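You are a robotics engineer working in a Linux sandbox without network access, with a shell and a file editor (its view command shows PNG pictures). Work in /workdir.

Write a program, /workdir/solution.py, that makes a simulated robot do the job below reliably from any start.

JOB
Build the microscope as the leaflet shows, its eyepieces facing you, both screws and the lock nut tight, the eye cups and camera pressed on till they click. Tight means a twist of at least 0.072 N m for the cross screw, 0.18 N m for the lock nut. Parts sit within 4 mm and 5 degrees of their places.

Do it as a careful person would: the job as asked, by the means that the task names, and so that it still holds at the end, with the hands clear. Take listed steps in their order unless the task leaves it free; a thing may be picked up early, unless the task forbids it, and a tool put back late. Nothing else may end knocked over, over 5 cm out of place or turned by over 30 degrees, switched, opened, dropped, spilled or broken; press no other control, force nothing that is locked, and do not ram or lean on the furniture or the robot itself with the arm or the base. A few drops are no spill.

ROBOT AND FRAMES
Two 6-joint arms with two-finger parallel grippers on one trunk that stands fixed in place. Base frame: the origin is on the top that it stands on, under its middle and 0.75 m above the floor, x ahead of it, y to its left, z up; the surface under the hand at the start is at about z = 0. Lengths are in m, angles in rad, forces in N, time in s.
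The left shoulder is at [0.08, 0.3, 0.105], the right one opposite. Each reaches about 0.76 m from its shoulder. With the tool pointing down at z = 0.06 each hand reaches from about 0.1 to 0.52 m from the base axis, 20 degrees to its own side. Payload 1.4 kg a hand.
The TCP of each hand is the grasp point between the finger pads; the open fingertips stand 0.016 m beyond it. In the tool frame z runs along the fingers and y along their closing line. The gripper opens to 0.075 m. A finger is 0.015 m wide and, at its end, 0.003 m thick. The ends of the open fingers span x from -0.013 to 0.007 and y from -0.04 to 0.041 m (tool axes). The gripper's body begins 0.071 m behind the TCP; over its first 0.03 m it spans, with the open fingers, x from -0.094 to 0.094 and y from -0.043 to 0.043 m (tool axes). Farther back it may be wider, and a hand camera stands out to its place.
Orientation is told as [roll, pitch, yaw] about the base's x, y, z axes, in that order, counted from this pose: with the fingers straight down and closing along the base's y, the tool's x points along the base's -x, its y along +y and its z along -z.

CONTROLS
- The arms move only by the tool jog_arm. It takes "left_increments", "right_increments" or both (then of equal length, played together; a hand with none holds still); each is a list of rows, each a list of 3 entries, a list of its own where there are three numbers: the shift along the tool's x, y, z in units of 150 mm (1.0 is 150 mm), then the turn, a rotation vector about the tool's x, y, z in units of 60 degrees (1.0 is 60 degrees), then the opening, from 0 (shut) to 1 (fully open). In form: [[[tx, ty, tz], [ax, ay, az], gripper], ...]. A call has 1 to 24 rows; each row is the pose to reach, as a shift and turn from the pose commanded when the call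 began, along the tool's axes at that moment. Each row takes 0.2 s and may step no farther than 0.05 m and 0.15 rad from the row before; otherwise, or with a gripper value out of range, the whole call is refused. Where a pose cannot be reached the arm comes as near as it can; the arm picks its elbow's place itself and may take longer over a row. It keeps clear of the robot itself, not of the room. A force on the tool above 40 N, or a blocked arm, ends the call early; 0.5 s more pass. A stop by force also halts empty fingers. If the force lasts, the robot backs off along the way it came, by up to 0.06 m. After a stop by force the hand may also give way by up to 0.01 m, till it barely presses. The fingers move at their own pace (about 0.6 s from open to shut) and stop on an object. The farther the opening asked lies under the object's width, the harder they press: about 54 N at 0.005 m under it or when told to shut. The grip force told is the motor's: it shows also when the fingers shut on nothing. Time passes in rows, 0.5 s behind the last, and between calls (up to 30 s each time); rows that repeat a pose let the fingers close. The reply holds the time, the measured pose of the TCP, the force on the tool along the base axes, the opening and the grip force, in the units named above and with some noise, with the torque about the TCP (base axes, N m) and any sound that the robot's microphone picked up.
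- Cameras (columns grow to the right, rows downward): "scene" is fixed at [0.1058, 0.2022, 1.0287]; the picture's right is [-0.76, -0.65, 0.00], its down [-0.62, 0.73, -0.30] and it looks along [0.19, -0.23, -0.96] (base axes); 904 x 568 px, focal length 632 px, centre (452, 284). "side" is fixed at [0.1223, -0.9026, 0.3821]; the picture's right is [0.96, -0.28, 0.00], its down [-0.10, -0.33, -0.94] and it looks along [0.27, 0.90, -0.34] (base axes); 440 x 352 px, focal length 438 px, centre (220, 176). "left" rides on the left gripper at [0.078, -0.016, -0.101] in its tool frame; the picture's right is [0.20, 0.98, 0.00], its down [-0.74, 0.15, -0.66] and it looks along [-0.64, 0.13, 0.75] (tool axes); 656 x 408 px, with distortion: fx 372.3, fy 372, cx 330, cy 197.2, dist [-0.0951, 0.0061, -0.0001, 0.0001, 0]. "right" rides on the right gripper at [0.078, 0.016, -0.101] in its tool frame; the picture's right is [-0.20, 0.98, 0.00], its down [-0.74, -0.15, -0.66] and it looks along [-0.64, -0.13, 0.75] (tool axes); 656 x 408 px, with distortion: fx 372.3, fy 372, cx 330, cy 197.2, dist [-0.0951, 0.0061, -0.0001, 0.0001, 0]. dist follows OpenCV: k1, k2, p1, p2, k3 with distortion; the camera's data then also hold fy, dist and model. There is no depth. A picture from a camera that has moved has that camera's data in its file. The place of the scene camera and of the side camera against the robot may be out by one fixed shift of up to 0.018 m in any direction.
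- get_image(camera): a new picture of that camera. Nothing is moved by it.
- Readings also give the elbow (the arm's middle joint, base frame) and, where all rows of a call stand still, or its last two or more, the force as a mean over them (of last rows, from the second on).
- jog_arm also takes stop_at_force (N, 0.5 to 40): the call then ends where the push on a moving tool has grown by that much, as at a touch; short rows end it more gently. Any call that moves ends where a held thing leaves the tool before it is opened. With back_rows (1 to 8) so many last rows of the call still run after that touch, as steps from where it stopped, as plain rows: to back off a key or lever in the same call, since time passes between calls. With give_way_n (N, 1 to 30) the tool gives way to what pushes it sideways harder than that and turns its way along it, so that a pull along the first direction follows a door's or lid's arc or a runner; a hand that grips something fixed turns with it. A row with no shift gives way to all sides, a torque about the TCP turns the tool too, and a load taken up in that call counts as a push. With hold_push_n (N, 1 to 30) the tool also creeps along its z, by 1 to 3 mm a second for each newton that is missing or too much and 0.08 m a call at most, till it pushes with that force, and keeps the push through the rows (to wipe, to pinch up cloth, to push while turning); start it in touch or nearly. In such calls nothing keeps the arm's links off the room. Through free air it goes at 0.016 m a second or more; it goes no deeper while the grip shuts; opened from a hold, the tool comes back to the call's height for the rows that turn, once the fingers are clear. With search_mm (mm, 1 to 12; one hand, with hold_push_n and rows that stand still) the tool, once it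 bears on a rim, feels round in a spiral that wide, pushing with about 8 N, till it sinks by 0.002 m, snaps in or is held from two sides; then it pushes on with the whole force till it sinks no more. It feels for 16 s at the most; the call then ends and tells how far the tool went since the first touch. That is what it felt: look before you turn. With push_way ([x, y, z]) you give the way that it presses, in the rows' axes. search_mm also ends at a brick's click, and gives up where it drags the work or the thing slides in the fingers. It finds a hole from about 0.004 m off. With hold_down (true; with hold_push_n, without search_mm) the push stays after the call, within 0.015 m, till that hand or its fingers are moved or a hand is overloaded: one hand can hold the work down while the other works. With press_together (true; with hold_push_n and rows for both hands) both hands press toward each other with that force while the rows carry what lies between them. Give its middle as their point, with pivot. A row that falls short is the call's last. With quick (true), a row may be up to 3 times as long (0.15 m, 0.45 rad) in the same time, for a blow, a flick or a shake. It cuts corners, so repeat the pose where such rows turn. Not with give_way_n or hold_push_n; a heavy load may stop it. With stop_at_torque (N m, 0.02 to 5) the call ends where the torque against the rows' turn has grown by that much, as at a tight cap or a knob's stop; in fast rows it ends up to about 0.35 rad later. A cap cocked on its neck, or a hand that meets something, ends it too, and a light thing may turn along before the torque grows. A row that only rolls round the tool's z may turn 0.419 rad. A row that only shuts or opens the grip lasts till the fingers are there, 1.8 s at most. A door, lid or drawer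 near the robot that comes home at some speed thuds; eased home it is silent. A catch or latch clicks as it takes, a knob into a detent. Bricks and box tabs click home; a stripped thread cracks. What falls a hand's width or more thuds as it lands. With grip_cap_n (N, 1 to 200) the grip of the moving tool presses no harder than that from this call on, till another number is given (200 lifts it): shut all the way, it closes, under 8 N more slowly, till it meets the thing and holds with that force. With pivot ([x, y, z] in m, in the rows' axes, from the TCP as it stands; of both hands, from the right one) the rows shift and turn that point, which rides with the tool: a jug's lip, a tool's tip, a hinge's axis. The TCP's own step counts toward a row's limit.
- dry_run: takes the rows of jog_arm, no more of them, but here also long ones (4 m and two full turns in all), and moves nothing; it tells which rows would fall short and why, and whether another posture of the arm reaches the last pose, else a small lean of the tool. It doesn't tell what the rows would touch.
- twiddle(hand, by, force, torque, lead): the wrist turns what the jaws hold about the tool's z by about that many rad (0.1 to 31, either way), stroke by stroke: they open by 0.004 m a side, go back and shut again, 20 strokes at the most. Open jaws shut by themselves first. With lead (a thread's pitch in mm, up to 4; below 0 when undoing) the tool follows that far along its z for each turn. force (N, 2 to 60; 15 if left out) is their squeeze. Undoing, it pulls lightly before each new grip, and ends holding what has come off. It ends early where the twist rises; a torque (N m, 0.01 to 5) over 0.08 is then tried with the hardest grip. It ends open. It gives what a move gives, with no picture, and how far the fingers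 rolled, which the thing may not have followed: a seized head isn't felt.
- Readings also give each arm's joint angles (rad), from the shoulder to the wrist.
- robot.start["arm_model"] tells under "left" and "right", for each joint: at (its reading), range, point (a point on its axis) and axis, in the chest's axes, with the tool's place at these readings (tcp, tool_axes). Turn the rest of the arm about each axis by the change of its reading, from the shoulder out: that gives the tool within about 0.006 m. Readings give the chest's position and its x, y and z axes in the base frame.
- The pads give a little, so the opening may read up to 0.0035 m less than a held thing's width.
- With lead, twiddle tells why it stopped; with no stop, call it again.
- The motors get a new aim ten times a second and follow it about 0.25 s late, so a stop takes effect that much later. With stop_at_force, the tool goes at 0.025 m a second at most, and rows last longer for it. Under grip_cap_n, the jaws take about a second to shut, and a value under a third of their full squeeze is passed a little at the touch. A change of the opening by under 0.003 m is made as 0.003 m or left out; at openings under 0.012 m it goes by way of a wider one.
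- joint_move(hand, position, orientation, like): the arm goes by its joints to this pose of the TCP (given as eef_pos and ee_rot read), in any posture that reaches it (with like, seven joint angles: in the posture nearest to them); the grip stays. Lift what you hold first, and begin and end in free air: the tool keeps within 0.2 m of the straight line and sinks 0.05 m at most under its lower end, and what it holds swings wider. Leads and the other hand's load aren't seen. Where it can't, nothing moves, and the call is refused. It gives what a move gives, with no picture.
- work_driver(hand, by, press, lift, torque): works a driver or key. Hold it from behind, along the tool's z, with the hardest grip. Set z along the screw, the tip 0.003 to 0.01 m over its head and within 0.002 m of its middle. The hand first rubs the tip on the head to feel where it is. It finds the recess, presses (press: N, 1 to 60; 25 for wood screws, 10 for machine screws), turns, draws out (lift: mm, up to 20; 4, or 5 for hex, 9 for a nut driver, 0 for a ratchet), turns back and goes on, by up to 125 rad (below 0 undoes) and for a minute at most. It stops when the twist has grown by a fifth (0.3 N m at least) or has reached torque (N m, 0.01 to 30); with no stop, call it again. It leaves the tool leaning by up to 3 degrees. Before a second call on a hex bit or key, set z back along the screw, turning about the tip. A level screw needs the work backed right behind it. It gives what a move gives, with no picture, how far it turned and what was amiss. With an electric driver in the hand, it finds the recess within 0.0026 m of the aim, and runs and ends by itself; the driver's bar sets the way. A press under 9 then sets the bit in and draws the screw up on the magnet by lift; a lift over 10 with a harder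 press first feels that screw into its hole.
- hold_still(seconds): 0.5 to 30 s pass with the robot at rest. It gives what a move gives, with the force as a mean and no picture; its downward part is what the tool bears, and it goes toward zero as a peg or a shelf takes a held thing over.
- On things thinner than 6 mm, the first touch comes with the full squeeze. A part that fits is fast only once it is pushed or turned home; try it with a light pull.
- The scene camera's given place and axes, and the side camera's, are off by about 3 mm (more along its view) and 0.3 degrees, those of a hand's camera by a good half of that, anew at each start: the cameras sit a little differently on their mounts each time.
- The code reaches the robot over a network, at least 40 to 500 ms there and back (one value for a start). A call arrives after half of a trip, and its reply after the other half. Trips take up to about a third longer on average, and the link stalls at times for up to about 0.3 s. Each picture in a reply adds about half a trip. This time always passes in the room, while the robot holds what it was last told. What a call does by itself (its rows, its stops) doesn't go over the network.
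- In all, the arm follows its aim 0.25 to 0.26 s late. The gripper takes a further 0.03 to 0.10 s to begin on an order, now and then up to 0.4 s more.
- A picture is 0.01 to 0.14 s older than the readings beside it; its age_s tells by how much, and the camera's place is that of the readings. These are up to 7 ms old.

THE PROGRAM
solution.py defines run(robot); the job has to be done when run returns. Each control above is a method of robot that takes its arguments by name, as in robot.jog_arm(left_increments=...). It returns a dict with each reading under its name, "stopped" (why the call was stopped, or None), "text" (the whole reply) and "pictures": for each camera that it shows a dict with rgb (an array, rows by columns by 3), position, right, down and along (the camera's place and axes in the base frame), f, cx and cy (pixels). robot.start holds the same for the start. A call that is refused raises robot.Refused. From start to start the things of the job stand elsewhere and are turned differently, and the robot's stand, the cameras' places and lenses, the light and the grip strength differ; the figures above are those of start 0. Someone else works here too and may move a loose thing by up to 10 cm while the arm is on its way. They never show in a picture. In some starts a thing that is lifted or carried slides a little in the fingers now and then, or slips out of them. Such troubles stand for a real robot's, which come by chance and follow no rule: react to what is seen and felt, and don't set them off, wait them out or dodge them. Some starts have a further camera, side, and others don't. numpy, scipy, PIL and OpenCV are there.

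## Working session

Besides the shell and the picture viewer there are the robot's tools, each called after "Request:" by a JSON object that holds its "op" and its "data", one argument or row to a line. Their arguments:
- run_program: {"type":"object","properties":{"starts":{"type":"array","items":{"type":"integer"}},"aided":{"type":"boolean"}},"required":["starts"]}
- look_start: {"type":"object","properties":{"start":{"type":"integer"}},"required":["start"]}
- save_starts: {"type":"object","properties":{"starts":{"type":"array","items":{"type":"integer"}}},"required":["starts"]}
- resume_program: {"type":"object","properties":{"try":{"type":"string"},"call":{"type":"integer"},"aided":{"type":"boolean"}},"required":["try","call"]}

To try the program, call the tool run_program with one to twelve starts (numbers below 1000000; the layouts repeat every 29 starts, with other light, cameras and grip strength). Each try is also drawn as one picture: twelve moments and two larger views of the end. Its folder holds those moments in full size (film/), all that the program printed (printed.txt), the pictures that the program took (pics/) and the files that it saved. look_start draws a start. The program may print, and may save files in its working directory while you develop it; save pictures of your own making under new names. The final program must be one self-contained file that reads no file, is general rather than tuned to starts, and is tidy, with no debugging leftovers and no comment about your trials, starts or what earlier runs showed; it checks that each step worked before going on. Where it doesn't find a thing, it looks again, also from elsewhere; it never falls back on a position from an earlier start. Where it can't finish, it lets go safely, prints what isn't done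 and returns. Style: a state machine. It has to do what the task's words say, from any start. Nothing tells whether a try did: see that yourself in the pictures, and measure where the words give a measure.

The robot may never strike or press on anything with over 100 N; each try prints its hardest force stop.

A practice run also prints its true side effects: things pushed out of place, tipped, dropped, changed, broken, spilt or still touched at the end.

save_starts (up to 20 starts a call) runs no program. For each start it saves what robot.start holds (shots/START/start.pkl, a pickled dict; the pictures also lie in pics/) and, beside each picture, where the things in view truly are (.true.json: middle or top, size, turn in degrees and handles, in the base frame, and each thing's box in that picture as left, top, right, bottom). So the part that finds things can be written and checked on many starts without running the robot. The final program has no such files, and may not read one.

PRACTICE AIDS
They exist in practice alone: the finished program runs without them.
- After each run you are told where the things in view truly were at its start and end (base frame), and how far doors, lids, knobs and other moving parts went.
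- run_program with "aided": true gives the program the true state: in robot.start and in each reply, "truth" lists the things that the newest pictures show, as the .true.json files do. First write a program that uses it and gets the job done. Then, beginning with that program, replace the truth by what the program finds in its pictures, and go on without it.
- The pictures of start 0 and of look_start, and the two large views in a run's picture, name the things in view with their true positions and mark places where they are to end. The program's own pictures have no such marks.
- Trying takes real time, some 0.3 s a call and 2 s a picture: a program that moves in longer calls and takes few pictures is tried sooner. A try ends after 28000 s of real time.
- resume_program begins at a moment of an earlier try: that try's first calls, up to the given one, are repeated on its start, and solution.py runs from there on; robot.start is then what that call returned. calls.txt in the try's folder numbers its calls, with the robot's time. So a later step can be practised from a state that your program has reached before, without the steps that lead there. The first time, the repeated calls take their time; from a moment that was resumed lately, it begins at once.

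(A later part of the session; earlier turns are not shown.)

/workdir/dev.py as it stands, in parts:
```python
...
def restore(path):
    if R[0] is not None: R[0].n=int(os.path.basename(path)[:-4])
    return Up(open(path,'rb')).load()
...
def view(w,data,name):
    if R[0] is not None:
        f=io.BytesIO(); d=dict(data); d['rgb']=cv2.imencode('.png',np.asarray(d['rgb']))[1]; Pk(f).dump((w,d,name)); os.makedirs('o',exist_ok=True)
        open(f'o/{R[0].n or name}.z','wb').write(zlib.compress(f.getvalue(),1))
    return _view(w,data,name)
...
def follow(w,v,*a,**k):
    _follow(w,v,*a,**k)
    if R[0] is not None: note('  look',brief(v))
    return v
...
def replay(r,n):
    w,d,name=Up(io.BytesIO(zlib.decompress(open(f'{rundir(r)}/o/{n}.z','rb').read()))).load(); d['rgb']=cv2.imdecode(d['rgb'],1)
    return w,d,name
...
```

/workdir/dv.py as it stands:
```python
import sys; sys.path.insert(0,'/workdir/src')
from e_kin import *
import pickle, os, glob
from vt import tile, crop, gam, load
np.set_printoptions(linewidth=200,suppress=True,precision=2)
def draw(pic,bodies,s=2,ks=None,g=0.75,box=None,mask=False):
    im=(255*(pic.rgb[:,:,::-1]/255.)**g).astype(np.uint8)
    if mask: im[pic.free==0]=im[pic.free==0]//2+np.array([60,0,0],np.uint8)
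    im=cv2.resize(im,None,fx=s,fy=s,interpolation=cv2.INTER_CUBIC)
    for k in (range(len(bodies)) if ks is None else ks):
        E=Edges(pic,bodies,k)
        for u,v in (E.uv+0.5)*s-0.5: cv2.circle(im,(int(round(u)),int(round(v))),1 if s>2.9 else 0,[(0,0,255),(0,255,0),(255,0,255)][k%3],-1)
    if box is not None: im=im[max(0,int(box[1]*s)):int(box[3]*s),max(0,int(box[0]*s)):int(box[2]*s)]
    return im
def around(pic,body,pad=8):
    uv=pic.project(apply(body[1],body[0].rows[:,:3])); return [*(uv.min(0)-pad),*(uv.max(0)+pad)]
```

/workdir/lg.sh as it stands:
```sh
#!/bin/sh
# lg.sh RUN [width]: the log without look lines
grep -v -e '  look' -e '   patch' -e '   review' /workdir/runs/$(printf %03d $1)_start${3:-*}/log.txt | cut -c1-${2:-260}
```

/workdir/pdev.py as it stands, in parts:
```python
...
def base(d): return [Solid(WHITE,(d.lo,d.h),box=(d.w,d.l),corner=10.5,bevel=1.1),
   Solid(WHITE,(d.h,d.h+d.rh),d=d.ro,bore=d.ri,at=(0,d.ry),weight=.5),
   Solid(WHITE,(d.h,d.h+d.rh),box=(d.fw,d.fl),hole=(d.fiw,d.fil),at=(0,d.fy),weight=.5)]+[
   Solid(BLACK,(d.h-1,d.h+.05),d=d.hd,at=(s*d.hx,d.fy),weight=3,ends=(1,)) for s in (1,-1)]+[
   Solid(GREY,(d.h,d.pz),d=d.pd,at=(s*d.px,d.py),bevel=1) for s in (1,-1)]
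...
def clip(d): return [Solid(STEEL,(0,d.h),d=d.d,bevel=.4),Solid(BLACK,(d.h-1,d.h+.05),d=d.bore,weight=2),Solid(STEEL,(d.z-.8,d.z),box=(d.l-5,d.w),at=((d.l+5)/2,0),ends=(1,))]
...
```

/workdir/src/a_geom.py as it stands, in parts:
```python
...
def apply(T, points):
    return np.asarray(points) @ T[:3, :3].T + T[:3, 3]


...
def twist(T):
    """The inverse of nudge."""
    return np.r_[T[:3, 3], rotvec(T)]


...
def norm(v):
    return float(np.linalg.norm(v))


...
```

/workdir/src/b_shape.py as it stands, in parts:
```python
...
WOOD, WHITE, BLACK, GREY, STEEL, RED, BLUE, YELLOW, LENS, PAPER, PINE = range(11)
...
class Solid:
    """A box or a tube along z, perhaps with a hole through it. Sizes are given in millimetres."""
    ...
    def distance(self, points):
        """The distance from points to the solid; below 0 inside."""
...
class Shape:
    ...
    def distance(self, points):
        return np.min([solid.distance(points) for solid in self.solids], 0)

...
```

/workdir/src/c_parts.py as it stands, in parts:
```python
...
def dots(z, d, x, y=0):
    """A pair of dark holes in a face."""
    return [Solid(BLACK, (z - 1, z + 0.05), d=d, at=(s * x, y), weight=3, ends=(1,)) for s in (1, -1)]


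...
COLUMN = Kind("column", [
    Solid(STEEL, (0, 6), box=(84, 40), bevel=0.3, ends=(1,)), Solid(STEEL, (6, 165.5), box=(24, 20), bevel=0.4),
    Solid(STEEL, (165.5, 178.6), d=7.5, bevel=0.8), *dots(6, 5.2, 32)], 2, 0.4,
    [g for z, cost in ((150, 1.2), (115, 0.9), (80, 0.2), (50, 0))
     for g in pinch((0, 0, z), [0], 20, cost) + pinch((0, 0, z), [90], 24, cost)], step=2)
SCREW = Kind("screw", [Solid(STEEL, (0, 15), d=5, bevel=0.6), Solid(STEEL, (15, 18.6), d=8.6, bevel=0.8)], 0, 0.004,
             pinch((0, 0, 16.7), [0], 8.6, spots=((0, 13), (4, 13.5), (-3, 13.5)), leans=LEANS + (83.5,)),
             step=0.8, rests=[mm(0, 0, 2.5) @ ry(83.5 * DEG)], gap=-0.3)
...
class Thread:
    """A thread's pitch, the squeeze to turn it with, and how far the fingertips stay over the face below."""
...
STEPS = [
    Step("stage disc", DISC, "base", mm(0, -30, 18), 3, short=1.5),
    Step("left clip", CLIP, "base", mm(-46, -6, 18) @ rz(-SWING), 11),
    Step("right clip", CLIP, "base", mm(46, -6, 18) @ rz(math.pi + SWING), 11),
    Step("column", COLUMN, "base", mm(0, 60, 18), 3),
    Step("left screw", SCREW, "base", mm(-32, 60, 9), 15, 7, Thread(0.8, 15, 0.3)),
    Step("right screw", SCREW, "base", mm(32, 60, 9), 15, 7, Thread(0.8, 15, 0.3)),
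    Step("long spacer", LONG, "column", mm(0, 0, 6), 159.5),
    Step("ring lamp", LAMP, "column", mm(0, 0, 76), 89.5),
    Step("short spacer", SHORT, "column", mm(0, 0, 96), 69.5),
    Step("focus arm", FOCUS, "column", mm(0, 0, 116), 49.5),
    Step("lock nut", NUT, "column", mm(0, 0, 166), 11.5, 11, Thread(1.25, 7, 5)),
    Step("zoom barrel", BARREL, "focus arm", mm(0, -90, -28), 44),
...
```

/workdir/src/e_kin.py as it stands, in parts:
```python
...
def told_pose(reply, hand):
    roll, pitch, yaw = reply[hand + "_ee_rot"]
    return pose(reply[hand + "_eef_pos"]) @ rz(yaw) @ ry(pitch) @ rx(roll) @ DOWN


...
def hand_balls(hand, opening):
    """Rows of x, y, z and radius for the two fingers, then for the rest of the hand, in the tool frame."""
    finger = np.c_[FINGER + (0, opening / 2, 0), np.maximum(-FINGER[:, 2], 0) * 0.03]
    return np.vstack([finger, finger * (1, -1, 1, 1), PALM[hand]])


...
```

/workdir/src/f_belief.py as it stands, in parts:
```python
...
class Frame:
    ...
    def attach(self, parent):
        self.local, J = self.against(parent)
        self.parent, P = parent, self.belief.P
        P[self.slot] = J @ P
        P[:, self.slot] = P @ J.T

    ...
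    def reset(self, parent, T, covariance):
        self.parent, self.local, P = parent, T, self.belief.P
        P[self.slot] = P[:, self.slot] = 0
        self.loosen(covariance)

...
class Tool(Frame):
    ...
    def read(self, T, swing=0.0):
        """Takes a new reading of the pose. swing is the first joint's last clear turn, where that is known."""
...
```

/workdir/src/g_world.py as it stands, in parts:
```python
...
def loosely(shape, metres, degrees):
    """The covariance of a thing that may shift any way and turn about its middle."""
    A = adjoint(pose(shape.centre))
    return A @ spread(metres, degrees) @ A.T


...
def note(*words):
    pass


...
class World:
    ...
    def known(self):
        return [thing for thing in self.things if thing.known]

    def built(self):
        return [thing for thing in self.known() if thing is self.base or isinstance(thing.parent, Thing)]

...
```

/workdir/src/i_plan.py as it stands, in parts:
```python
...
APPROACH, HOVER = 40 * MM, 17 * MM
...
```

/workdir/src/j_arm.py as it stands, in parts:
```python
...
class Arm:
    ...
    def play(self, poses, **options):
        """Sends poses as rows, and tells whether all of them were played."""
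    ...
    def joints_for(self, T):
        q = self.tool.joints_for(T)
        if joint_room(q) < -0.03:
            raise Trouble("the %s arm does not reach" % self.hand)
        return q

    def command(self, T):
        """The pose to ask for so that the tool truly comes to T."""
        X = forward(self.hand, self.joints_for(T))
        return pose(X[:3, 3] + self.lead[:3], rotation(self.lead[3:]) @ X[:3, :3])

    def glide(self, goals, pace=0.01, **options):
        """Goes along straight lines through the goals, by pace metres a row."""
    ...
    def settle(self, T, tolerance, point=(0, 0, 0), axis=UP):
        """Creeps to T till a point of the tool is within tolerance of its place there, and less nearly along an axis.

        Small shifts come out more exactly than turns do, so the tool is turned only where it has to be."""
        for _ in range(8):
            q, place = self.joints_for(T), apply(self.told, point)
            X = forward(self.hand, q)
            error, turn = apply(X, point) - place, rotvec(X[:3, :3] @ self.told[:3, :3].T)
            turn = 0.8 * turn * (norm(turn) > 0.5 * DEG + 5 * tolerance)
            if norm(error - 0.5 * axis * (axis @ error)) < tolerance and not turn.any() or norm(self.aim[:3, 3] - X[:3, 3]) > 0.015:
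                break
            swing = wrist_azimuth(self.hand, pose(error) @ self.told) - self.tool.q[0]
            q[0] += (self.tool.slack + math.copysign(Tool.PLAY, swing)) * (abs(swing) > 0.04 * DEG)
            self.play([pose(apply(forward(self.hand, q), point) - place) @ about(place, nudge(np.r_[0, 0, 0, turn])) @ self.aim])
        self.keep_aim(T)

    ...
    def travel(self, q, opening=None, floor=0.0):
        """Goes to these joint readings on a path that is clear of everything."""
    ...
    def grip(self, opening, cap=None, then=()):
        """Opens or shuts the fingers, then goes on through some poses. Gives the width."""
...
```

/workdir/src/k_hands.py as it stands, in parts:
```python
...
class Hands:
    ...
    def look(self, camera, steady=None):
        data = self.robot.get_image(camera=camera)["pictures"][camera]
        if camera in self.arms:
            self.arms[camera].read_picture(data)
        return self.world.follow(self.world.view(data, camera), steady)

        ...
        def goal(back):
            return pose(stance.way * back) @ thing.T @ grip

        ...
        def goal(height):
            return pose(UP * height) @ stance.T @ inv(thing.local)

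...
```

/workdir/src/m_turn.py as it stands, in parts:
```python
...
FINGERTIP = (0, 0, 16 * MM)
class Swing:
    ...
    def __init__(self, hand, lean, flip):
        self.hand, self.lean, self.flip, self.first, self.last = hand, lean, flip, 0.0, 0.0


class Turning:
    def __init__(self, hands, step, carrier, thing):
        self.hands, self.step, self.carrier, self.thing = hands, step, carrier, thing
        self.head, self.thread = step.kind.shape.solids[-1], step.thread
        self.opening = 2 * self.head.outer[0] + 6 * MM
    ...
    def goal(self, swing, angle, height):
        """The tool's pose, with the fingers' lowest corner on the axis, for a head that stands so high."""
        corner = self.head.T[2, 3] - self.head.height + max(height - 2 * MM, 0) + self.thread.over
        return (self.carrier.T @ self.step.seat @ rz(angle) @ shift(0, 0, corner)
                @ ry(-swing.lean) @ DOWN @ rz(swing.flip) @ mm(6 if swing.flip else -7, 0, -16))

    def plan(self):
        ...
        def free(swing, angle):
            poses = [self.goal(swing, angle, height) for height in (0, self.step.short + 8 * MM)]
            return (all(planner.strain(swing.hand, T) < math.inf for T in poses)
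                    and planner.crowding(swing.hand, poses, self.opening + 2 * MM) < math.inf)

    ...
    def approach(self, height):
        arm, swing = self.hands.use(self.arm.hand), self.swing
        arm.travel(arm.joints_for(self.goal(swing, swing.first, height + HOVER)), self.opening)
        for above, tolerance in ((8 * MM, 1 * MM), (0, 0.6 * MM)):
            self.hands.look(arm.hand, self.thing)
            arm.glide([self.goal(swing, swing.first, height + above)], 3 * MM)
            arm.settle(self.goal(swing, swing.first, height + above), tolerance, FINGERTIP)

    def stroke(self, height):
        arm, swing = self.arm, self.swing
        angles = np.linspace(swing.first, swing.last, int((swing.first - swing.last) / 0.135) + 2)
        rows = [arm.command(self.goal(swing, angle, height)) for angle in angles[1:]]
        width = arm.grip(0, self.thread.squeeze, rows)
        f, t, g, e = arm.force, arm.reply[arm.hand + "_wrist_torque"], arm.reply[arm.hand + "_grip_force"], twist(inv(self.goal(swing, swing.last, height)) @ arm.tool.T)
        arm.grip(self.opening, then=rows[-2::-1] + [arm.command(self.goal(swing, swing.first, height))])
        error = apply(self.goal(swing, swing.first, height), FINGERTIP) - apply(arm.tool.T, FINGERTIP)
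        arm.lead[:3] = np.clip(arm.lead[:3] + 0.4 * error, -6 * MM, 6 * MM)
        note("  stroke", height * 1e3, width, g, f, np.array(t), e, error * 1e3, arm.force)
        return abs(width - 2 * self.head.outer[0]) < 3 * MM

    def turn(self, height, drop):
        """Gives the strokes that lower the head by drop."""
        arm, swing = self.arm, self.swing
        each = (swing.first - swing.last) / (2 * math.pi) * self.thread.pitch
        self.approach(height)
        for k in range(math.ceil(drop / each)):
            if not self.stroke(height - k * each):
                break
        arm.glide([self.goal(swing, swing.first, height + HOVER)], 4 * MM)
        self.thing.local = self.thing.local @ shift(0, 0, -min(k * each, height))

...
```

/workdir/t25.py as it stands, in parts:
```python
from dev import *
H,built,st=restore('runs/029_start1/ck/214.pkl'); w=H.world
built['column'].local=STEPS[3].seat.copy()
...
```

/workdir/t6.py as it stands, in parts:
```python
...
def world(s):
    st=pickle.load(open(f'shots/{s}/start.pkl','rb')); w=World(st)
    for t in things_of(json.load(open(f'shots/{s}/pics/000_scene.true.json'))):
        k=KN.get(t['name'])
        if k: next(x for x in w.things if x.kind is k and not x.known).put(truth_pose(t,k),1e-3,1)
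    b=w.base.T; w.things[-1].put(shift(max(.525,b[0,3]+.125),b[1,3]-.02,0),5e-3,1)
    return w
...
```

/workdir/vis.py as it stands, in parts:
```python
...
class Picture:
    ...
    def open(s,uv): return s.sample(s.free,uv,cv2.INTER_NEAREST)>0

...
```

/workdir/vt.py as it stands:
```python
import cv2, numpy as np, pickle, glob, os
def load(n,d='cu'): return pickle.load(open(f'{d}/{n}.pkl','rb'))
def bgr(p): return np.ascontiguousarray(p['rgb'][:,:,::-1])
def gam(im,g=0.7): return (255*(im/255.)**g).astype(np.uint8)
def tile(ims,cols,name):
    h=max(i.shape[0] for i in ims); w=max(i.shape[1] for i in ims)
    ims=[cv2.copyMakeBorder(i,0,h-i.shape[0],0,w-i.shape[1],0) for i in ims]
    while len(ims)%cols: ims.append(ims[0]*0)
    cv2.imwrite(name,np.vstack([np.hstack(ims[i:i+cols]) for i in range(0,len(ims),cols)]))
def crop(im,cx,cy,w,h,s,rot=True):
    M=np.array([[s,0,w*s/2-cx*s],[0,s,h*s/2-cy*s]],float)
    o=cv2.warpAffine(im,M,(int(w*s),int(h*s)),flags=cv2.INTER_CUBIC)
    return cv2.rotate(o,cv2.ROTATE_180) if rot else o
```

View /workdir/v/a.png

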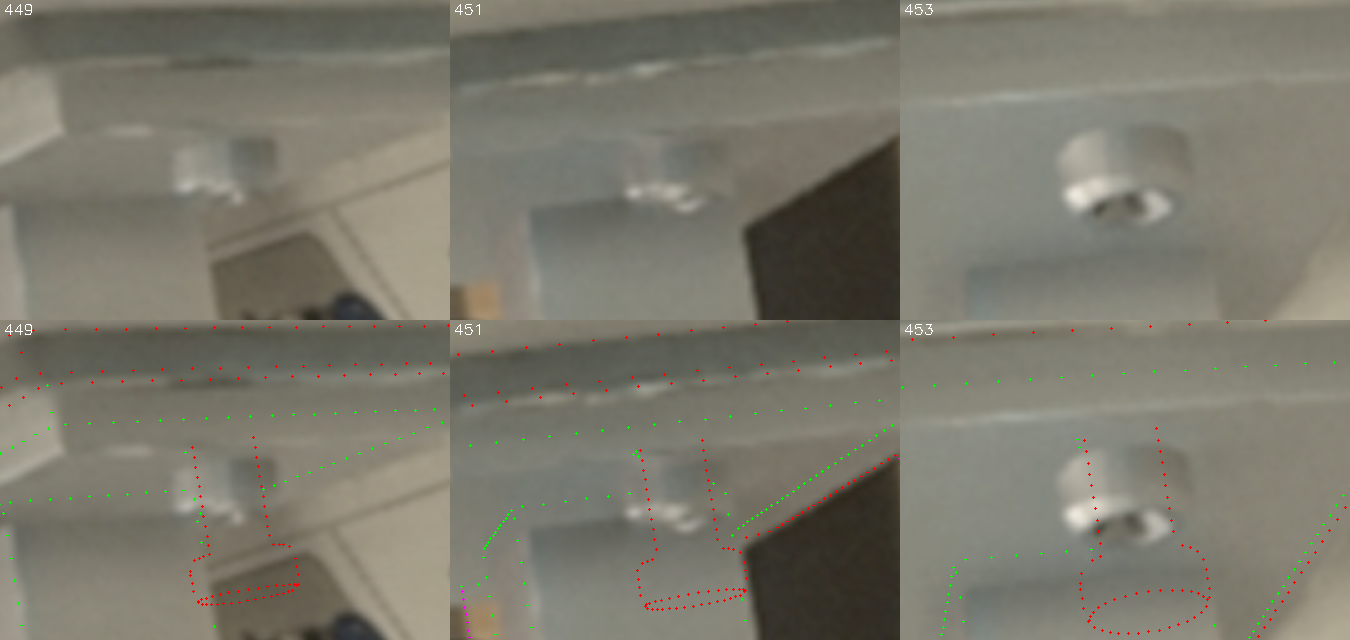

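```bash
cd /workdir; cat > sub.py <<'E'
def sub(f,a,b,n=None):
    f=f if '/' in f or not f[1]=='_' else 'src/'+f
    s=open(f).read(); assert a in s,(f,a); open(f,'w').write(s.replace(a,b) if n is None else s.replace(a,b,n))
E
python3 - <<'E'
from sub import sub
c='c_parts.py'
sub(c,'Solid(STEEL, (0, 6), box=(84, 40), bevel=0.3, ends=(1,)), Solid(STEEL, (6, 165.5)','Solid(STEEL, (0, 8), box=(84, 40), bevel=0.3, ends=(1,)), Solid(STEEL, (8, 165.5)')
sub(c,'*dots(6, 5.2, 32)','*dots(8, 5.2, 32)')
sub(c,'Solid(STEEL, (15, 18.6), d=8.6, bevel=0.8)','Solid(STEEL, (15, 18.9), d=8.6, bevel=0.9)')
sub(c,', 60, 9), 15, 7,',', 60, 11), 15, 5,')
sub(c,'mm(0, 0, 6), 159.5','mm(0, 0, 8), 157.5'); sub(c,'mm(0, 0, 76), 89.5','mm(0, 0, 78), 87.5'); sub(c,'mm(0, 0, 96), 69.5','mm(0, 0, 98), 67.5'); sub(c,'mm(0, 0, 116), 49.5','mm(0, 0, 118), 47.5')
sub(c,'mm(0, 0, 166), 11.5, 11,','mm(0, 0, 168), 10.6, 9,')
E
cat > exp3.py <<'E'
from exp2 import *
def tr(rob,H):
    rob.get_image(camera='right')
    return [(t['yaw'],t['centre'][2]) for t in rob.truth if t['name']=='cross screw' and t['centre'][2]>.01]
def body(rob,H,built,st):
    w=H.world; built['column'].reset(w.base,STEPS[3].seat.copy(),loosely(COLUMN.shape,.1*MM,.05))
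    arm=H.arms['right']; rob.n=445; st.reset(w.base,STEPS[4].seat.copy(),loosely(SCREW.shape,.1*MM,.05))
    r=rob.hold_still(seconds=.5); arm.reply=r; arm.aim=arm.told=told_pose(r,'right'); arm.tool.read(arm.told); arm.opening=arm.tool.width=FULL
    T=Turning(H,STEPS[4],built['base'],st); S=T.swing; h=2.8*MM
    T.approach(h)
    angles=np.linspace(S.first,S.last,9)
    for cap in (0,4,7,10,15,20,30,45,200,0):
        out=[]
        for k in range(4):
            rows=[arm.command(T.goal(S,a,h)) for a in angles]
            wd=arm.grip(0 if cap else T.opening,cap or None,rows[1:])
            r=rob.hold_still(seconds=.5); out.append([wd*1e3,r['right_grip_force'],*r['right_wrist_force'],*r['right_wrist_torque']])
            arm.grip(T.opening,then=rows[-2::-1])
        note(cap,*np.mean(out,0).round(3),'|',*np.array(out)[:,-1],tr(rob,H))
E
```

```text
(no output)
```

Request:
{"op": "resume_program", "data": {
  "try": "033_start1",
  "call": 445,
  "aided": true
}}

```text
start 1: the program ran to its end; ended at 1204 s after 143 calls; force stops 0; side effects: mi column is still touched; picture: runs/035_start1/film.png
truly, at the start (base frame, m): microscope base middle [0.361, -0.376, 0.015], turned -92.0 degrees; stage disc middle [0.166, -0.244, 0.004], turned 85.0 degrees; stage clip middle [0.087, -0.442, 0.009], turned -126.0 degrees; stage clip middle [0.15, -0.45, 0.009], turned 165.0 degrees; upright column middle [0.607, -0.025, 0.089], turned -122.0 degrees; long spacer middle [0.137, -0.125, 0.035], turned 121.0 degrees; ring lamp middle [0.422, -0.201, 0.01], turned 177.0 degrees; short spacer middle [0.478, -0.041, 0.01], turned 79.0 degrees; focus arm middle [0.253, -0.194, 0.025], turned -179.0 degrees; zoom barrel middle [0.471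, -0.511, 0.051], turned 90.0 degrees; binocular head middle [0.546, -0.698, 0.031], turned 175.0 degrees; eyepiece middle [0.214, -0.631, 0.022], turned -93.0 degrees; eyepiece middle [0.41, -0.546, 0.022], turned -99.0 degrees; camera tube middle [0.3, -0.55, 0.021], turned 162.0 degrees; cross screw middle [0.517, -0.628, 0.004], turned 10.0 degrees; cross screw middle [0.31, -0.627, 0.004], turned 24.0 degrees
truly, at the end (base frame, m): microscope base middle [0.368, -0.374, 0.015], turned -96.0 degrees; stage disc middle [0.338, -0.37, 0.022], turned 76.0 degrees; stage clip middle [0.359, -0.339, 0.027], turned -122.0 degrees; stage clip middle [0.352, -0.406, 0.027], turned 111.0 degrees; upright column middle [0.428, -0.38, 0.107], turned 84.0 degrees; long spacer middle [0.137, -0.125, 0.035], turned 121.0 degrees; ring lamp middle [0.422, -0.201, 0.01], turned 177.0 degrees; short spacer middle [0.478, -0.041, 0.01], turned 79.0 degrees; focus arm middle [0.253, -0.194, 0.025], turned -179.0 degrees; zoom barrel middle [0.471, -0.511, 0.051], turned 90.0 degrees; binocular head middle [0.546, -0.698, 0.031], turned 175.0 degrees; eyepiece middle [0.214, -0.631, 0.022], turned -93.0 degrees; eyepiece middle [0.41, -0.546, 0.022], turned -99.0 degrees; camera tube middle [0.3, -0.55, 0.021], turned 162.0 degrees; cross screw middle [0.517, -0.628, 0.004], turned 10.0 degrees; cross screw middle [0.431, -0.348, 0.021], turned 111.0 degrees
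```

```bash
cd /workdir; ./lg.sh 35 200
```

```text
457   nudged base 0.5042 0.6937 [2.0 0.5 0.6|0.1 -0.1 -0.5]
471 0 13.4 0 -2.325 -0.85 -0.2 -0.005 0.01 0.042 | 0.04 0.04 0.08 0.01 [(113.0, 0.021)]
484 4 0 7.825 -3.325 -0.725 -0.35 -0.022 0.02 0.04 | 0.05 0.05 0.02 0.04 [(112.0, 0.021)]
497 7 0 40.58 -2.775 -0.25 -0.4 -0.015 0.005 -0.005 | 0 0.01 -0.01 -0.02 [(112.0, 0.021)]
510 10 0 31.18 -1.625 -0.2 0.275 -0.005 0.025 0 | 0.04 0 -0.03 -0.01 [(111.0, 0.021)]
523 15 0 40.98 -0.025 0.475 0.175 -0.018 0.028 0.017 | 0.03 0.03 0.01 0 [(111.0, 0.021)]
536 20 0 39.88 -3.1 -0.875 -0.2 -0.018 0.02 0.038 | 0.08 0.01 0.01 0.05 [(111.0, 0.021)]
549 30 0 10.45 -2.6 -0.925 0.075 -0.025 0.012 0.01 | 0 0.02 0.04 -0.02 [(111.0, 0.021)]
562 45 0.35 6.375 -3.325 -0.95 -0.275 -0.022 0.02 0.002 | 0.02 0 -0.01 0 [(111.0, 0.021)]
575 200 0 40.42 -2.175 -0.675 0.075 -0.01 0.008 0.028 | 0.03 0.03 0.03 0.02 [(111.0, 0.021)]
588 0 15.1 0.025 -3.325 -0.525 0.15 -0.015 0.022 0.023 | 0.02 0.01 0.04 0.02 [(111.0, 0.021)]
```

```bash
cd /workdir; grep -n look runs/035_start1/log.txt | head -4 | cut -c1-150; sed -n 445,462p runs/035_start1/calls.txt | tr '\n' ';'; python3 ov.py 35 $(ls runs/035_start1/o | sed 's/.z//' | sort -n | head -2| tr '\n' ' ') -b -s 1
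```

```text
1:448   look base:158/0.75 colum:99/0.67 clip:116/0.75 eyepi:68/0.90 tube:60/0.65 barre:59/0.94 clip:59/0.75 camer:43/0.86 disc:38/0.94 cup:29/0.91 he
3:457   look base:161/0.69 colum:109/0.60 clip:112/0.66 barre:65/0.93 eyepi:67/0.91 clip:47/0.79 camer:42/0.88 tube:36/0.73 cup:26/0.86 head:25/0.43 d
445 916.8 s get_image;446 918.1 s hold_still;447 923.6 s jog_arm;448 923.7 s get_image;449 925.5 s jog_arm;450 926.4 s jog_arm;451 927.3 s jog_arm;452 928.1 s jog_arm;453 929.0 s jog_arm;454 929.9 s jog_arm;455 930.8 s jog_arm;456 931.6 s jog_arm;457 931.8 s get_image;458 933.4 s jog_arm;459 936.0 s jog_arm;460 937.2 s hold_still;461 939.6 s jog_arm;462 942.1 s jog_arm;
```

View /workdir/v/a.png

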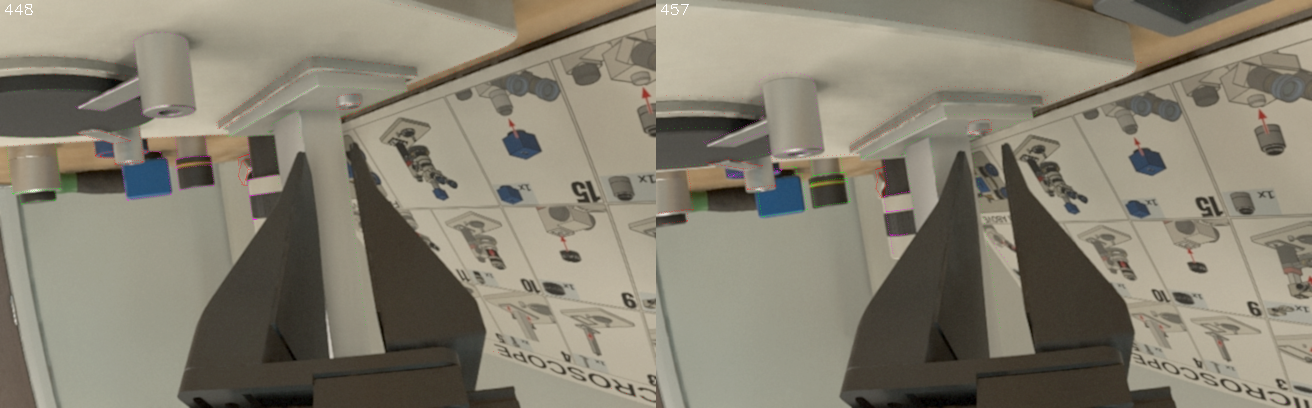

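```bash
cd /workdir; cat > t28.py <<'E'
from dev import *
w,d,name=replay('35',457); w.follow(w.view(d,name)); tool=w.tools['right']
col=[t for t in w.things if t.kind is COLUMN][0]
B=hand_balls('right',14.6*MM); P=apply(inv(col.T)@tool.T,B[:,:3]); dd=COLUMN.shape.solids[1].distance(P); k=np.argsort(dd)[:4]
print(dd[k]*1e3,B[k]*1e3,P[k]*1e3)
H,built,st=restore('runs/029_start1/ck/214.pkl'); built['column'].local=STEPS[3].seat.copy()
T=Turning(H,STEPS[4],built['base'],st); S=T.swing
for a in (64,60,56,52,48):
    P=apply(inv(built['column'].T)@T.goal(S,a*DEG,0),B[:,:3]); dd=COLUMN.shape.solids[1].distance(P); k=dd.argmin(); print(a,dd[k]*1e3,B[k]*1e3)
E
python3 t28.py
```

```text
  nudged base 0.5042 0.6937 [2.0 0.5 0.6|0.1 -0.1 -0.5]
[2.17 3.29 3.74 4.97] [[-52.38 -22.71 -23.     0.69]
 [-41.68 -19.85 -14.     0.42]
 [-63.08 -25.57 -32.     0.96]
 [-32.16 -17.3   -6.     0.18]] [[-13.39 -11.66  86.01]
 [-15.29  -9.58  72.02]
 [-11.5  -13.74 100.01]
 [-16.97  -7.74  59.58]]
64 -4.901855675546749 [-63.08 -25.57 -32.     0.96]
60 -3.1963155262052894 [-52.38 -22.71 -23.     0.69]
56 -2.774217850338684 [-52.38 -22.71 -23.     0.69]
52 -1.5817169625641971 [-52.38 -22.71 -23.     0.69]
48 -0.050758131734449444 [-52.38 -22.71 -23.     0.69]
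```

```bash
cd /workdir; cat >> t28.py <<'E'
print(S.hand,S.lean/DEG,S.flip,S.first/DEG,S.last/DEG)
for a in (S.first,S.last):
    P=apply(inv(built['column'].T)@T.goal(S,a,0),B[:,:3]); dd=COLUMN.shape.solids[1].distance(P); k=dd.argmin(); print(a,dd[k]*1e3,B[k]*1e3)
print(twist(inv(w.base.T)@tool.T)*[1e3,1e3,1e3,1,1,1],twist(inv(built['base'].T)@T.goal(S,S.first,.011))*[1e3,1e3,1e3,1,1,1])
import t6
w=t6.world(1)
for t in w.things[1:]: t.known=False
built={'base':w.base}; H.world=w
for step,t in list(zip(STEPS,w.things[1:]))[:5]:
    t.put(built[step.carrier].T@step.seat,1e-3,1); t.attach(built[step.carrier]); built[step.name]=t
T=Turning(H,STEPS[4],built['base'],t); S=T.swing; print(S.hand,S.lean/DEG,S.flip,S.first/DEG,S.last/DEG, [t.kind.name for t in w.known()])
for a in (S.first,S.last):
    P=apply(inv(built['column'].T)@T.goal(S,a,0),B[:,:3]); dd=COLUMN.shape.solids[1].distance(P); k=dd.argmin(); print(a,dd[k]*1e3,B[k]*1e3)
E
python3 t28.py | tail -7
```

```text
right 51.0 0 44.0 -4.000000000000005
0.767944870877505 0.9499045553020766 [-41.68 -19.85 -14.     0.42]
-0.06981317007977328 11.1202721437474 [-6.  10.3 16.   0. ]
[-40.34  53.28  48.94  -0.88   2.12   0.41] [-37.78  54.42  50.81  -0.86   2.12   0.41]
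right 57.0 0 64.0 4.000000000000005 ['base', 'stage disc', 'stage clip', 'stage clip', 'column', 'screw']
1.117010721276371 0.28609849205827287 [-52.38 -22.71 -23.     0.69]
0.06981317007977328 12.218448138345991 [ -6.  -10.3  16.    0. ]
```

```bash
cd /workdir; python3 - <<'E'
from sub import sub
sub('m_turn.py','self.opening + 2 * MM) < math.inf','self.opening + 7 * MM) < math.inf')
sub('m_turn.py','''        for above, tolerance in ((8 * MM, 1 * MM), (0, 0.6 * MM)):
            self.hands.look(arm.hand, self.thing)
            arm.glide([self.goal(swing, swing.first, height + above)], 3 * MM)
            arm.settle(self.goal(swing, swing.first, height + above), tolerance, FINGERTIP)
''','''        for level, tolerance in ((height + 9 * MM, 1 * MM), (max(height, 4 * MM), 0.6 * MM)):
            self.hands.look(arm.hand, self.thing)
            arm.glide([self.goal(swing, middle, level)], 3 * MM)
            arm.settle(self.goal(swing, middle, level), tolerance, FINGERTIP)
        arm.glide([self.goal(swing, angle, height) for angle in np.linspace(middle, swing.first, 6)], 0.012)
''')
sub('m_turn.py','''        arm, swing = self.hands.use(self.arm.hand), self.swing
        arm.travel(arm.joints_for(self.goal(swing, swing.first, height + HOVER)), self.opening)''','''        arm, swing, middle = self.hands.use(self.arm.hand), self.swing, self.swing.middle
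        arm.travel(arm.joints_for(self.goal(swing, middle, height + HOVER)), self.opening)''')
sub('m_turn.py','''0.0, 0.0

''','''0.0, 0.0

    @property
    def middle(self):
        return (self.first + self.last) / 2

''',1)
sub('m_turn.py','arm.lead[:3] = np.clip(arm.lead[:3] + 0.4 * error, -6 * MM, 6 * MM)','arm.lead[:2] = np.clip(arm.lead[:2] + 0.3 * error[:2], -5 * MM, 5 * MM)')
sub('m_turn.py','arm.glide([self.goal(swing, swing.first, height + HOVER)], 4 * MM)','arm.glide([self.goal(swing, swing.first, height + 6 * MM), self.goal(swing, swing.middle, height + HOVER)], 6 * MM)')
sub('c_parts.py','Thread(0.8, 15, 0.3)','Thread(0.8, 15, 0.5)')
sub('j_arm.py','''        for _ in range(8):
            q, place''','''        tries = []
        for _ in range(8):
            q, place''')
sub('j_arm.py','''                break
            swing = wrist''','''                break
            tries.append((norm(error), self.aim))
            if len(tries) > 2 and 1 * MM < tries[-1][0] > 0.6 * tries[-3][0]:
                note("   held up", error * 1000)
                self.play([tries[-3][1]])
                break
            swing = wrist''')
sub('j_arm.py','''so the tool is turned only where it has to be."""''','''so the tool is turned only where it has to be.
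        Where something holds it up, it doesn't push on."""''')
E
```

```text
(no output)
```

Request:
{"op": "resume_program", "data": {
  "try": "033_start1",
  "call": 445,
  "aided": true
}}

```text
start 1: the program ran to its end; ended at 1199 s after 138 calls; force stops 0; side effects: mi column is still touched; picture: runs/036_start1/film.png
truly, at the start (base frame, m): microscope base middle [0.361, -0.376, 0.015], turned -92.0 degrees; stage disc middle [0.166, -0.244, 0.004], turned 85.0 degrees; stage clip middle [0.087, -0.442, 0.009], turned -126.0 degrees; stage clip middle [0.15, -0.45, 0.009], turned 165.0 degrees; upright column middle [0.607, -0.025, 0.089], turned -122.0 degrees; long spacer middle [0.137, -0.125, 0.035], turned 121.0 degrees; ring lamp middle [0.422, -0.201, 0.01], turned 177.0 degrees; short spacer middle [0.478, -0.041, 0.01], turned 79.0 degrees; focus arm middle [0.253, -0.194, 0.025], turned -179.0 degrees; zoom barrel middle [0.471, -0.511, 0.051], turned 90.0 degrees; binocular head middle [0.546, -0.698, 0.031], turned 175.0 degrees; eyepiece middle [0.214, -0.631, 0.022], turned -93.0 degrees; eyepiece middle [0.41, -0.546, 0.022], turned -99.0 degrees; camera tube middle [0.3, -0.55, 0.021], turned 162.0 degrees; cross screw middle [0.517, -0.628, 0.004], turned 10.0 degrees; cross screw middle [0.31, -0.627, 0.004], turned 24.0 degrees
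truly, at the end (base frame, m): microscope base middle [0.361, -0.376, 0.015], turned -92.0 degrees; stage disc middle [0.331, -0.375, 0.022], turned 80.0 degrees; stage clip middle [0.35, -0.342, 0.027], turned -119.0 degrees; stage clip middle [0.348, -0.409, 0.027], turned 116.0 degrees; upright column middle [0.422, -0.379, 0.107], turned 88.0 degrees; long spacer middle [0.137, -0.125, 0.035], turned 121.0 degrees; ring lamp middle [0.422, -0.201, 0.01], turned 177.0 degrees; short spacer middle [0.478, -0.041, 0.01], turned 79.0 degrees; focus arm middle [0.253, -0.194, 0.025], turned -179.0 degrees; zoom barrel middle [0.471, -0.511, 0.051], turned 90.0 degrees; binocular head middle [0.546, -0.698, 0.031], turned 175.0 degrees; eyepiece middle [0.214, -0.631, 0.022], turned -93.0 degrees; eyepiece middle [0.41, -0.546, 0.022], turned -99.0 degrees; camera tube middle [0.3, -0.55, 0.021], turned 162.0 degrees; cross screw middle [0.517, -0.628, 0.004], turned 10.0 degrees; cross screw middle [0.422, -0.347, 0.021], turned 118.0 degrees
```

```bash
cd /workdir; ./lg.sh 36 200
```

```text
466 0 14.8 0.075 -2.875 -0.75 0.075 -0.03 0.012 0.04 | 0.02 0.07 0 0.07 [(115.0, 0.021)]
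473    ! stopped in row 9 (right hand): the held thing left the tool; the commanded pose is now the measured one
479 4 3.425 22.75 -1.5 2.175 1.7 -0.038 -0.048 0.035 | 0.07 0.04 -0.01 0.04 [(123.0, 0.021)]
480    ! stopped in row 8 (right hand): the held thing left the tool; the commanded pose is now the measured one
489    ! stopped in row 9 (right hand): the held thing left the tool; the commanded pose is now the measured one
492 7 2.925 10.5 -1.975 1.275 0.95 -0.01 -0.048 0.025 | 0.01 0.05 0 0.04 [(179.0, 0.021)]
496    ! stopped in row 9 (right hand): the held thing left the tool; the commanded pose is now the measured one
505 10 4.85 24.38 -2.475 0.825 0.875 -0.04 -0.045 0.028 | 0.01 0.01 0.07 0.02 [(127.0, 0.021)]
506    ! stopped in row 9 (right hand): the held thing left the tool; the commanded pose is now the measured one
512    ! stopped in row 9 (right hand): the held thing left the tool; the commanded pose is now the measured one
518 15 3.8 35.35 -2 0.875 0.85 -0.022 -0.025 0.01 | 0 0.04 -0.01 0.01 [(115.0, 0.021)]
519    ! stopped in row 9 (right hand): the held thing left the tool; the commanded pose is now the measured one
525    ! stopped in row 9 (right hand): the held thing left the tool; the commanded pose is now the measured one
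531 20 3.8 29.77 -2.6 0.525 0.575 -0.02 -0.065 0.018 | 0.01 0.02 0.01 0.03 [(117.0, 0.021)]
532    ! stopped in row 9 (right hand): the held thing left the tool; the commanded pose is now the measured one
538    ! stopped in row 9 (right hand): the held thing left the tool; the commanded pose is now the measured one
544 30 3.8 40.75 -2.1 0.55 0.65 -0.04 -0.028 0.022 | 0.01 0.02 0.02 0.04 [(118.0, 0.021)]
545    ! stopped in row 9 (right hand): the held thing left the tool; the commanded pose is now the measured one
551    ! stopped in row 9 (right hand): the held thing left the tool; the commanded pose is now the measured one
557 45 3.8 21.7 -1.725 0.8 1.125 -0.01 -0.012 0.028 | -0.01 0.02 0.03 0.07 [(118.0, 0.021)]
558    ! stopped in row 9 (right hand): the held thing left the tool; the commanded pose is now the measured one
564    ! stopped in row 8 (right hand): the held thing left the tool; the commanded pose is now the measured one
570 200 3.725 46.73 -2.475 0.525 1.2 -0.023 -0.032 0.032 | 0.04 0.06 -0.01 0.04 [(118.0, 0.021)]
583 0 14.3 0.05 -3.125 -0.85 0.7 -0.023 0.015 0.015 | 0.03 0.01 0.01 0.01 [(118.0, 0.021)]
```

```bash
cd /workdir; sed -n 466,478p runs/036_start1/calls.txt | tr '\n' ';'; python3 - <<'E'
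from sub import sub
sub('c_parts.py','Thread(0.8, 15, 0.5)','Thread(0.8, 15, -1.2)')
sub('exp3.py','h=2.8*MM','h=0')
sub('exp3.py','''wd=arm.grip(0 if cap else T.opening,cap or None,rows[1:])
''','''wd=arm.grip(0 if cap else T.opening,cap or None); arm.play(rows[1:])
''')
sub('exp3.py','arm.grip(T.opening,then=rows[-2::-1])','y=tr(rob,H)[0][0] if k==3 else 0; arm.grip(T.opening); arm.play(rows[-2::-1])')
sub('exp3.py',"*np.array(out)[:,-1],tr","*np.array(out)[:,-1],y,tr")
E
```

```text
466 952.5 s get_image;467 955.5 s jog_arm;468 956.6 s hold_still;469 959.3 s jog_arm;470 962.1 s jog_arm;471 963.3 s hold_still;472 966.0 s jog_arm;473 969.7 s jog_arm;474 970.8 s hold_still;475 973.5 s jog_arm;476 976.7 s jog_arm;477 977.8 s hold_still;478 980.5 s jog_arm;
```

Request:
{"op": "resume_program", "data": {
  "try": "033_start1",
  "call": 445,
  "aided": true
}}

```text
start 1: the program ran to its end; ended at 918 s after 1 calls; force stops 0; side effects: none; picture: runs/037_start1/film.png
truly, at the start (base frame, m): microscope base middle [0.361, -0.376, 0.015], turned -92.0 degrees; stage disc middle [0.166, -0.244, 0.004], turned 85.0 degrees; stage clip middle [0.087, -0.442, 0.009], turned -126.0 degrees; stage clip middle [0.15, -0.45, 0.009], turned 165.0 degrees; upright column middle [0.607, -0.025, 0.089], turned -122.0 degrees; long spacer middle [0.137, -0.125, 0.035], turned 121.0 degrees; ring lamp middle [0.422, -0.201, 0.01], turned 177.0 degrees; short spacer middle [0.478, -0.041, 0.01], turned 79.0 degrees; focus arm middle [0.253, -0.194, 0.025], turned -179.0 degrees; zoom barrel middle [0.471, -0.511, 0.051], turned 90.0 degrees; binocular head middle [0.546, -0.698, 0.031], turned 175.0 degrees; eyepiece middle [0.214, -0.631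, 0.022], turned -93.0 degrees; eyepiece middle [0.41, -0.546, 0.022], turned -99.0 degrees; camera tube middle [0.3, -0.55, 0.021], turned 162.0 degrees; cross screw middle [0.517, -0.628, 0.004], turned 10.0 degrees; cross screw middle [0.31, -0.627, 0.004], turned 24.0 degrees
truly, at the end (base frame, m): microscope base middle [0.361, -0.376, 0.015], turned -92.0 degrees; stage disc middle [0.331, -0.375, 0.022], turned 80.0 degrees; stage clip middle [0.35, -0.342, 0.027], turned -119.0 degrees; stage clip middle [0.348, -0.409, 0.027], turned 116.0 degrees; upright column middle [0.421, -0.379, 0.107], turned 88.0 degrees; long spacer middle [0.137, -0.125, 0.035], turned 121.0 degrees; ring lamp middle [0.422, -0.201, 0.01], turned 177.0 degrees; short spacer middle [0.478, -0.041, 0.01], turned 79.0 degrees; focus arm middle [0.253, -0.194, 0.025], turned -179.0 degrees; zoom barrel middle [0.471, -0.511, 0.051], turned 90.0 degrees; binocular head middle [0.546, -0.698, 0.031], turned 175.0 degrees; eyepiece middle [0.214, -0.631, 0.022], turned -93.0 degrees; eyepiece middle [0.41, -0.546, 0.022], turned -99.0 degrees; camera tube middle [0.3, -0.55, 0.021], turned 162.0 degrees; cross screw middle [0.517, -0.628, 0.004], turned 10.0 degrees; cross screw middle [0.422, -0.346, 0.021], turned 115.0 degrees
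```

```bash
cd /workdir; ./lg.sh 37 200
```

```text
446 Traceback (most recent call last):
  File "/workdir/exp2.py", line 29, in main
    try: body(rob,*(restore(f'/workdir/runs/{resume[0]}/ck/{resume[1]}.pkl') if resume else ()))
         ~~~~^^^^^^^^^^^^^^^^^^^^^^^^^^^^^^^^^^^^^^^^^^^^^^^^^^^^^^^^^^^^^^^^^^^^^^^^^^^^^^^^^^^
  File "/workdir/exp3.py", line 9, in body
    T=Turning(H,STEPS[4],built['base'],st); S=T.swing; h=0
  File "/workdir/src/m_turn.py", line 25, in __init__
    self.swing = self.plan()
                 ~~~~~~~~~^^
  File "/workdir/src/m_turn.py", line 50, in plan
    raise Trouble("no hand has room to turn the %s" % self.step.name)
j_arm.Trouble: no hand has room to turn the left screw
```

```bash
cd /workdir; python3 - <<'E'
from sub import sub
sub('c_parts.py','Thread(0.8, 15, -1.2)','Thread(0.8, 15, -1.6)')
sub('m_turn.py','max(height - 2 * MM, 0) + self.thread.over','max(height, 0) + self.thread.over')
sub('m_turn.py','for height in (0, self.step.short + 8 * MM)]','for height in (2 * MM, self.step.short + 8 * MM)]')
E
```

```text
(no output)
```

Request:
{"op": "resume_program", "data": {
  "try": "033_start1",
  "call": 445,
  "aided": true
}}

```text
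start 1: the program ran to its end; ended at 1255 s after 228 calls; force stops 0; side effects: mi column is still touched; picture: runs/038_start1/film.png
truly, at the start (base frame, m): microscope base middle [0.361, -0.376, 0.015], turned -92.0 degrees; stage disc middle [0.166, -0.244, 0.004], turned 85.0 degrees; stage clip middle [0.087, -0.442, 0.009], turned -126.0 degrees; stage clip middle [0.15, -0.45, 0.009], turned 165.0 degrees; upright column middle [0.607, -0.025, 0.089], turned -122.0 degrees; long spacer middle [0.137, -0.125, 0.035], turned 121.0 degrees; ring lamp middle [0.422, -0.201, 0.01], turned 177.0 degrees; short spacer middle [0.478, -0.041, 0.01], turned 79.0 degrees; focus arm middle [0.253, -0.194, 0.025], turned -179.0 degrees; zoom barrel middle [0.471, -0.511, 0.051], turned 90.0 degrees; binocular head middle [0.546, -0.698, 0.031], turned 175.0 degrees; eyepiece middle [0.214, -0.631, 0.022], turned -93.0 degrees; eyepiece middle [0.41, -0.546, 0.022], turned -99.0 degrees; camera tube middle [0.3, -0.55, 0.021], turned 162.0 degrees; cross screw middle [0.517, -0.628, 0.004], turned 10.0 degrees; cross screw middle [0.31, -0.627, 0.004], turned 24.0 degrees
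truly, at the end (base frame, m): microscope base middle [0.361, -0.377, 0.015], turned -92.0 degrees; stage disc middle [0.331, -0.375, 0.022], turned 80.0 degrees; stage clip middle [0.35, -0.343, 0.027], turned -119.0 degrees; stage clip middle [0.348, -0.409, 0.027], turned 116.0 degrees; upright column middle [0.422, -0.379, 0.107], turned 88.0 degrees; long spacer middle [0.137, -0.125, 0.035], turned 121.0 degrees; ring lamp middle [0.422, -0.201, 0.01], turned 177.0 degrees; short spacer middle [0.478, -0.041, 0.01], turned 79.0 degrees; focus arm middle [0.253, -0.194, 0.025], turned -179.0 degrees; zoom barrel middle [0.471, -0.511, 0.051], turned 90.0 degrees; binocular head middle [0.546, -0.698, 0.031], turned 175.0 degrees; eyepiece middle [0.214, -0.631, 0.022], turned -93.0 degrees; eyepiece middle [0.41, -0.546, 0.022], turned -99.0 degrees; camera tube middle [0.3, -0.55, 0.021], turned 162.0 degrees; cross screw middle [0.517, -0.628, 0.004], turned 10.0 degrees; cross screw middle [0.422, -0.347, 0.021], turned 115.0 degrees
```

```bash
cd /workdir; ./lg.sh 38 200
```

```text
475 0 15.1 0.05 -2.275 -1.025 0.65 -0.047 0.01 0 | 0 0.01 0 -0.01 115 [(115.0, 0.021)]
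497 4 9.05 19.77 -3.6 -1.8 0.2 -0.06 -0.03 0.055 | 0.08 0.05 -0.01 0.1 115 [(115.0, 0.021)]
519 7 8.625 12.78 -3.85 -1.425 0.575 -0.035 -0.028 0.025 | 0.01 0.04 0.02 0.03 115 [(115.0, 0.021)]
541 10 8.025 27.82 -3.05 -1.175 -0.025 -0.035 -0.015 0.053 | 0.08 0.03 0.05 0.05 115 [(115.0, 0.021)]
563 15 7.875 30.85 -3.325 0.225 1 -0.07 -0.038 0.06 | 0.03 0.07 0.09 0.05 115 [(115.0, 0.021)]
580    ! stopped in row 8 (right hand): the held thing left the tool; the commanded pose is now the measured one
585 20 7.8 32.88 -1.025 1.15 2.35 -0.018 -0.015 0.04 | 0.07 0.04 0.04 0.01 168 [(168.0, 0.021)]
607 30 7.75 39.05 -3.425 -1.3 0.875 -0.062 -0.03 0.062 | 0.04 0.07 0.09 0.05 115 [(115.0, 0.021)]
629 45 7.75 43.67 -3.125 -1.4 -0.25 -0.028 -0.048 0.078 | 0.08 0.08 0.09 0.06 115 [(115.0, 0.021)]
651 200 7.6 53.08 -3.45 -0.875 0.675 -0.065 -0.015 0.07 | 0.06 0.04 0.1 0.08 115 [(115.0, 0.021)]
673 0 14.53 0.125 -1.8 -0.275 1.475 -0.008 -0.002 0.008 | -0.01 0.01 0.03 0 115 [(115.0, 0.021)]
```

```bash
cd /workdir; python3 - <<'E'
s=open('exp3.py').read(); s=s[:s.index('    for cap in')]+'''    rows=[arm.command(T.goal(S,a,h)) for a in angles]
    for cap,tq in ((0,.02),(0,.05),(15,.05),(15,.1),(15,.15),(15,.2),(200,.1),(200,.15),(200,.2),(200,.3),(200,.4)):
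        out=[]
        for k in range(2):
            wd=arm.grip(0 if cap else T.opening,cap or None); ok=arm.play(rows[1:],stop_at_torque=tq)
            out+=[ok,round(wd*1e3,1),arm.reply['right_wrist_torque'][2],round(twist(inv(T.goal(S,S.first,h))@arm.tool.T)[3:]@T.goal(S,S.first,h)[2,:3]/DEG),'|']
            arm.grip(T.opening); k0=min(range(9),key=lambda i:norm(rows[i]-arm.aim)); arm.play(rows[k0::-1])
        note(cap,tq,*out,tr(rob,H))
'''
open('exp3.py','w').write(s)
E
```

```text
(no output)
```

Request:
{"op": "resume_program", "data": {
  "try": "033_start1",
  "call": 445,
  "aided": true
}}

```text
start 1: the program ran to its end; ended at 1091 s after 107 calls; force stops 0; side effects: mi column is still touched; picture: runs/039_start1/film.png
truly, at the start (base frame, m): microscope base middle [0.361, -0.376, 0.015], turned -92.0 degrees; stage disc middle [0.166, -0.244, 0.004], turned 85.0 degrees; stage clip middle [0.087, -0.442, 0.009], turned -126.0 degrees; stage clip middle [0.15, -0.45, 0.009], turned 165.0 degrees; upright column middle [0.607, -0.025, 0.089], turned -122.0 degrees; long spacer middle [0.137, -0.125, 0.035], turned 121.0 degrees; ring lamp middle [0.422, -0.201, 0.01], turned 177.0 degrees; short spacer middle [0.478, -0.041, 0.01], turned 79.0 degrees; focus arm middle [0.253, -0.194, 0.025], turned -179.0 degrees; zoom barrel middle [0.471, -0.511, 0.051], turned 90.0 degrees; binocular head middle [0.546, -0.698, 0.031], turned 175.0 degrees; eyepiece middle [0.214, -0.631, 0.022], turned -93.0 degrees; eyepiece middle [0.41, -0.546, 0.022], turned -99.0 degrees; camera tube middle [0.3, -0.55, 0.021], turned 162.0 degrees; cross screw middle [0.517, -0.628, 0.004], turned 10.0 degrees; cross screw middle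 [0.31, -0.627, 0.004], turned 24.0 degrees
truly, at the end (base frame, m): microscope base middle [0.361, -0.376, 0.015], turned -92.0 degrees; stage disc middle [0.331, -0.375, 0.022], turned 80.0 degrees; stage clip middle [0.35, -0.342, 0.027], turned -119.0 degrees; stage clip middle [0.348, -0.409, 0.027], turned 116.0 degrees; upright column middle [0.422, -0.379, 0.107], turned 88.0 degrees; long spacer middle [0.137, -0.125, 0.035], turned 121.0 degrees; ring lamp middle [0.422, -0.201, 0.01], turned 177.0 degrees; short spacer middle [0.478, -0.041, 0.01], turned 79.0 degrees; focus arm middle [0.253, -0.194, 0.025], turned -179.0 degrees; zoom barrel middle [0.471, -0.511, 0.051], turned 90.0 degrees; binocular head middle [0.546, -0.698, 0.031], turned 175.0 degrees; eyepiece middle [0.214, -0.631, 0.022], turned -93.0 degrees; eyepiece middle [0.41, -0.546, 0.022], turned -99.0 degrees; camera tube middle [0.3, -0.55, 0.021], turned 162.0 degrees; cross screw middle [0.517, -0.628, 0.004], turned 10.0 degrees; cross screw middle [0.422, -0.347, 0.021], turned 115.0 degrees
```

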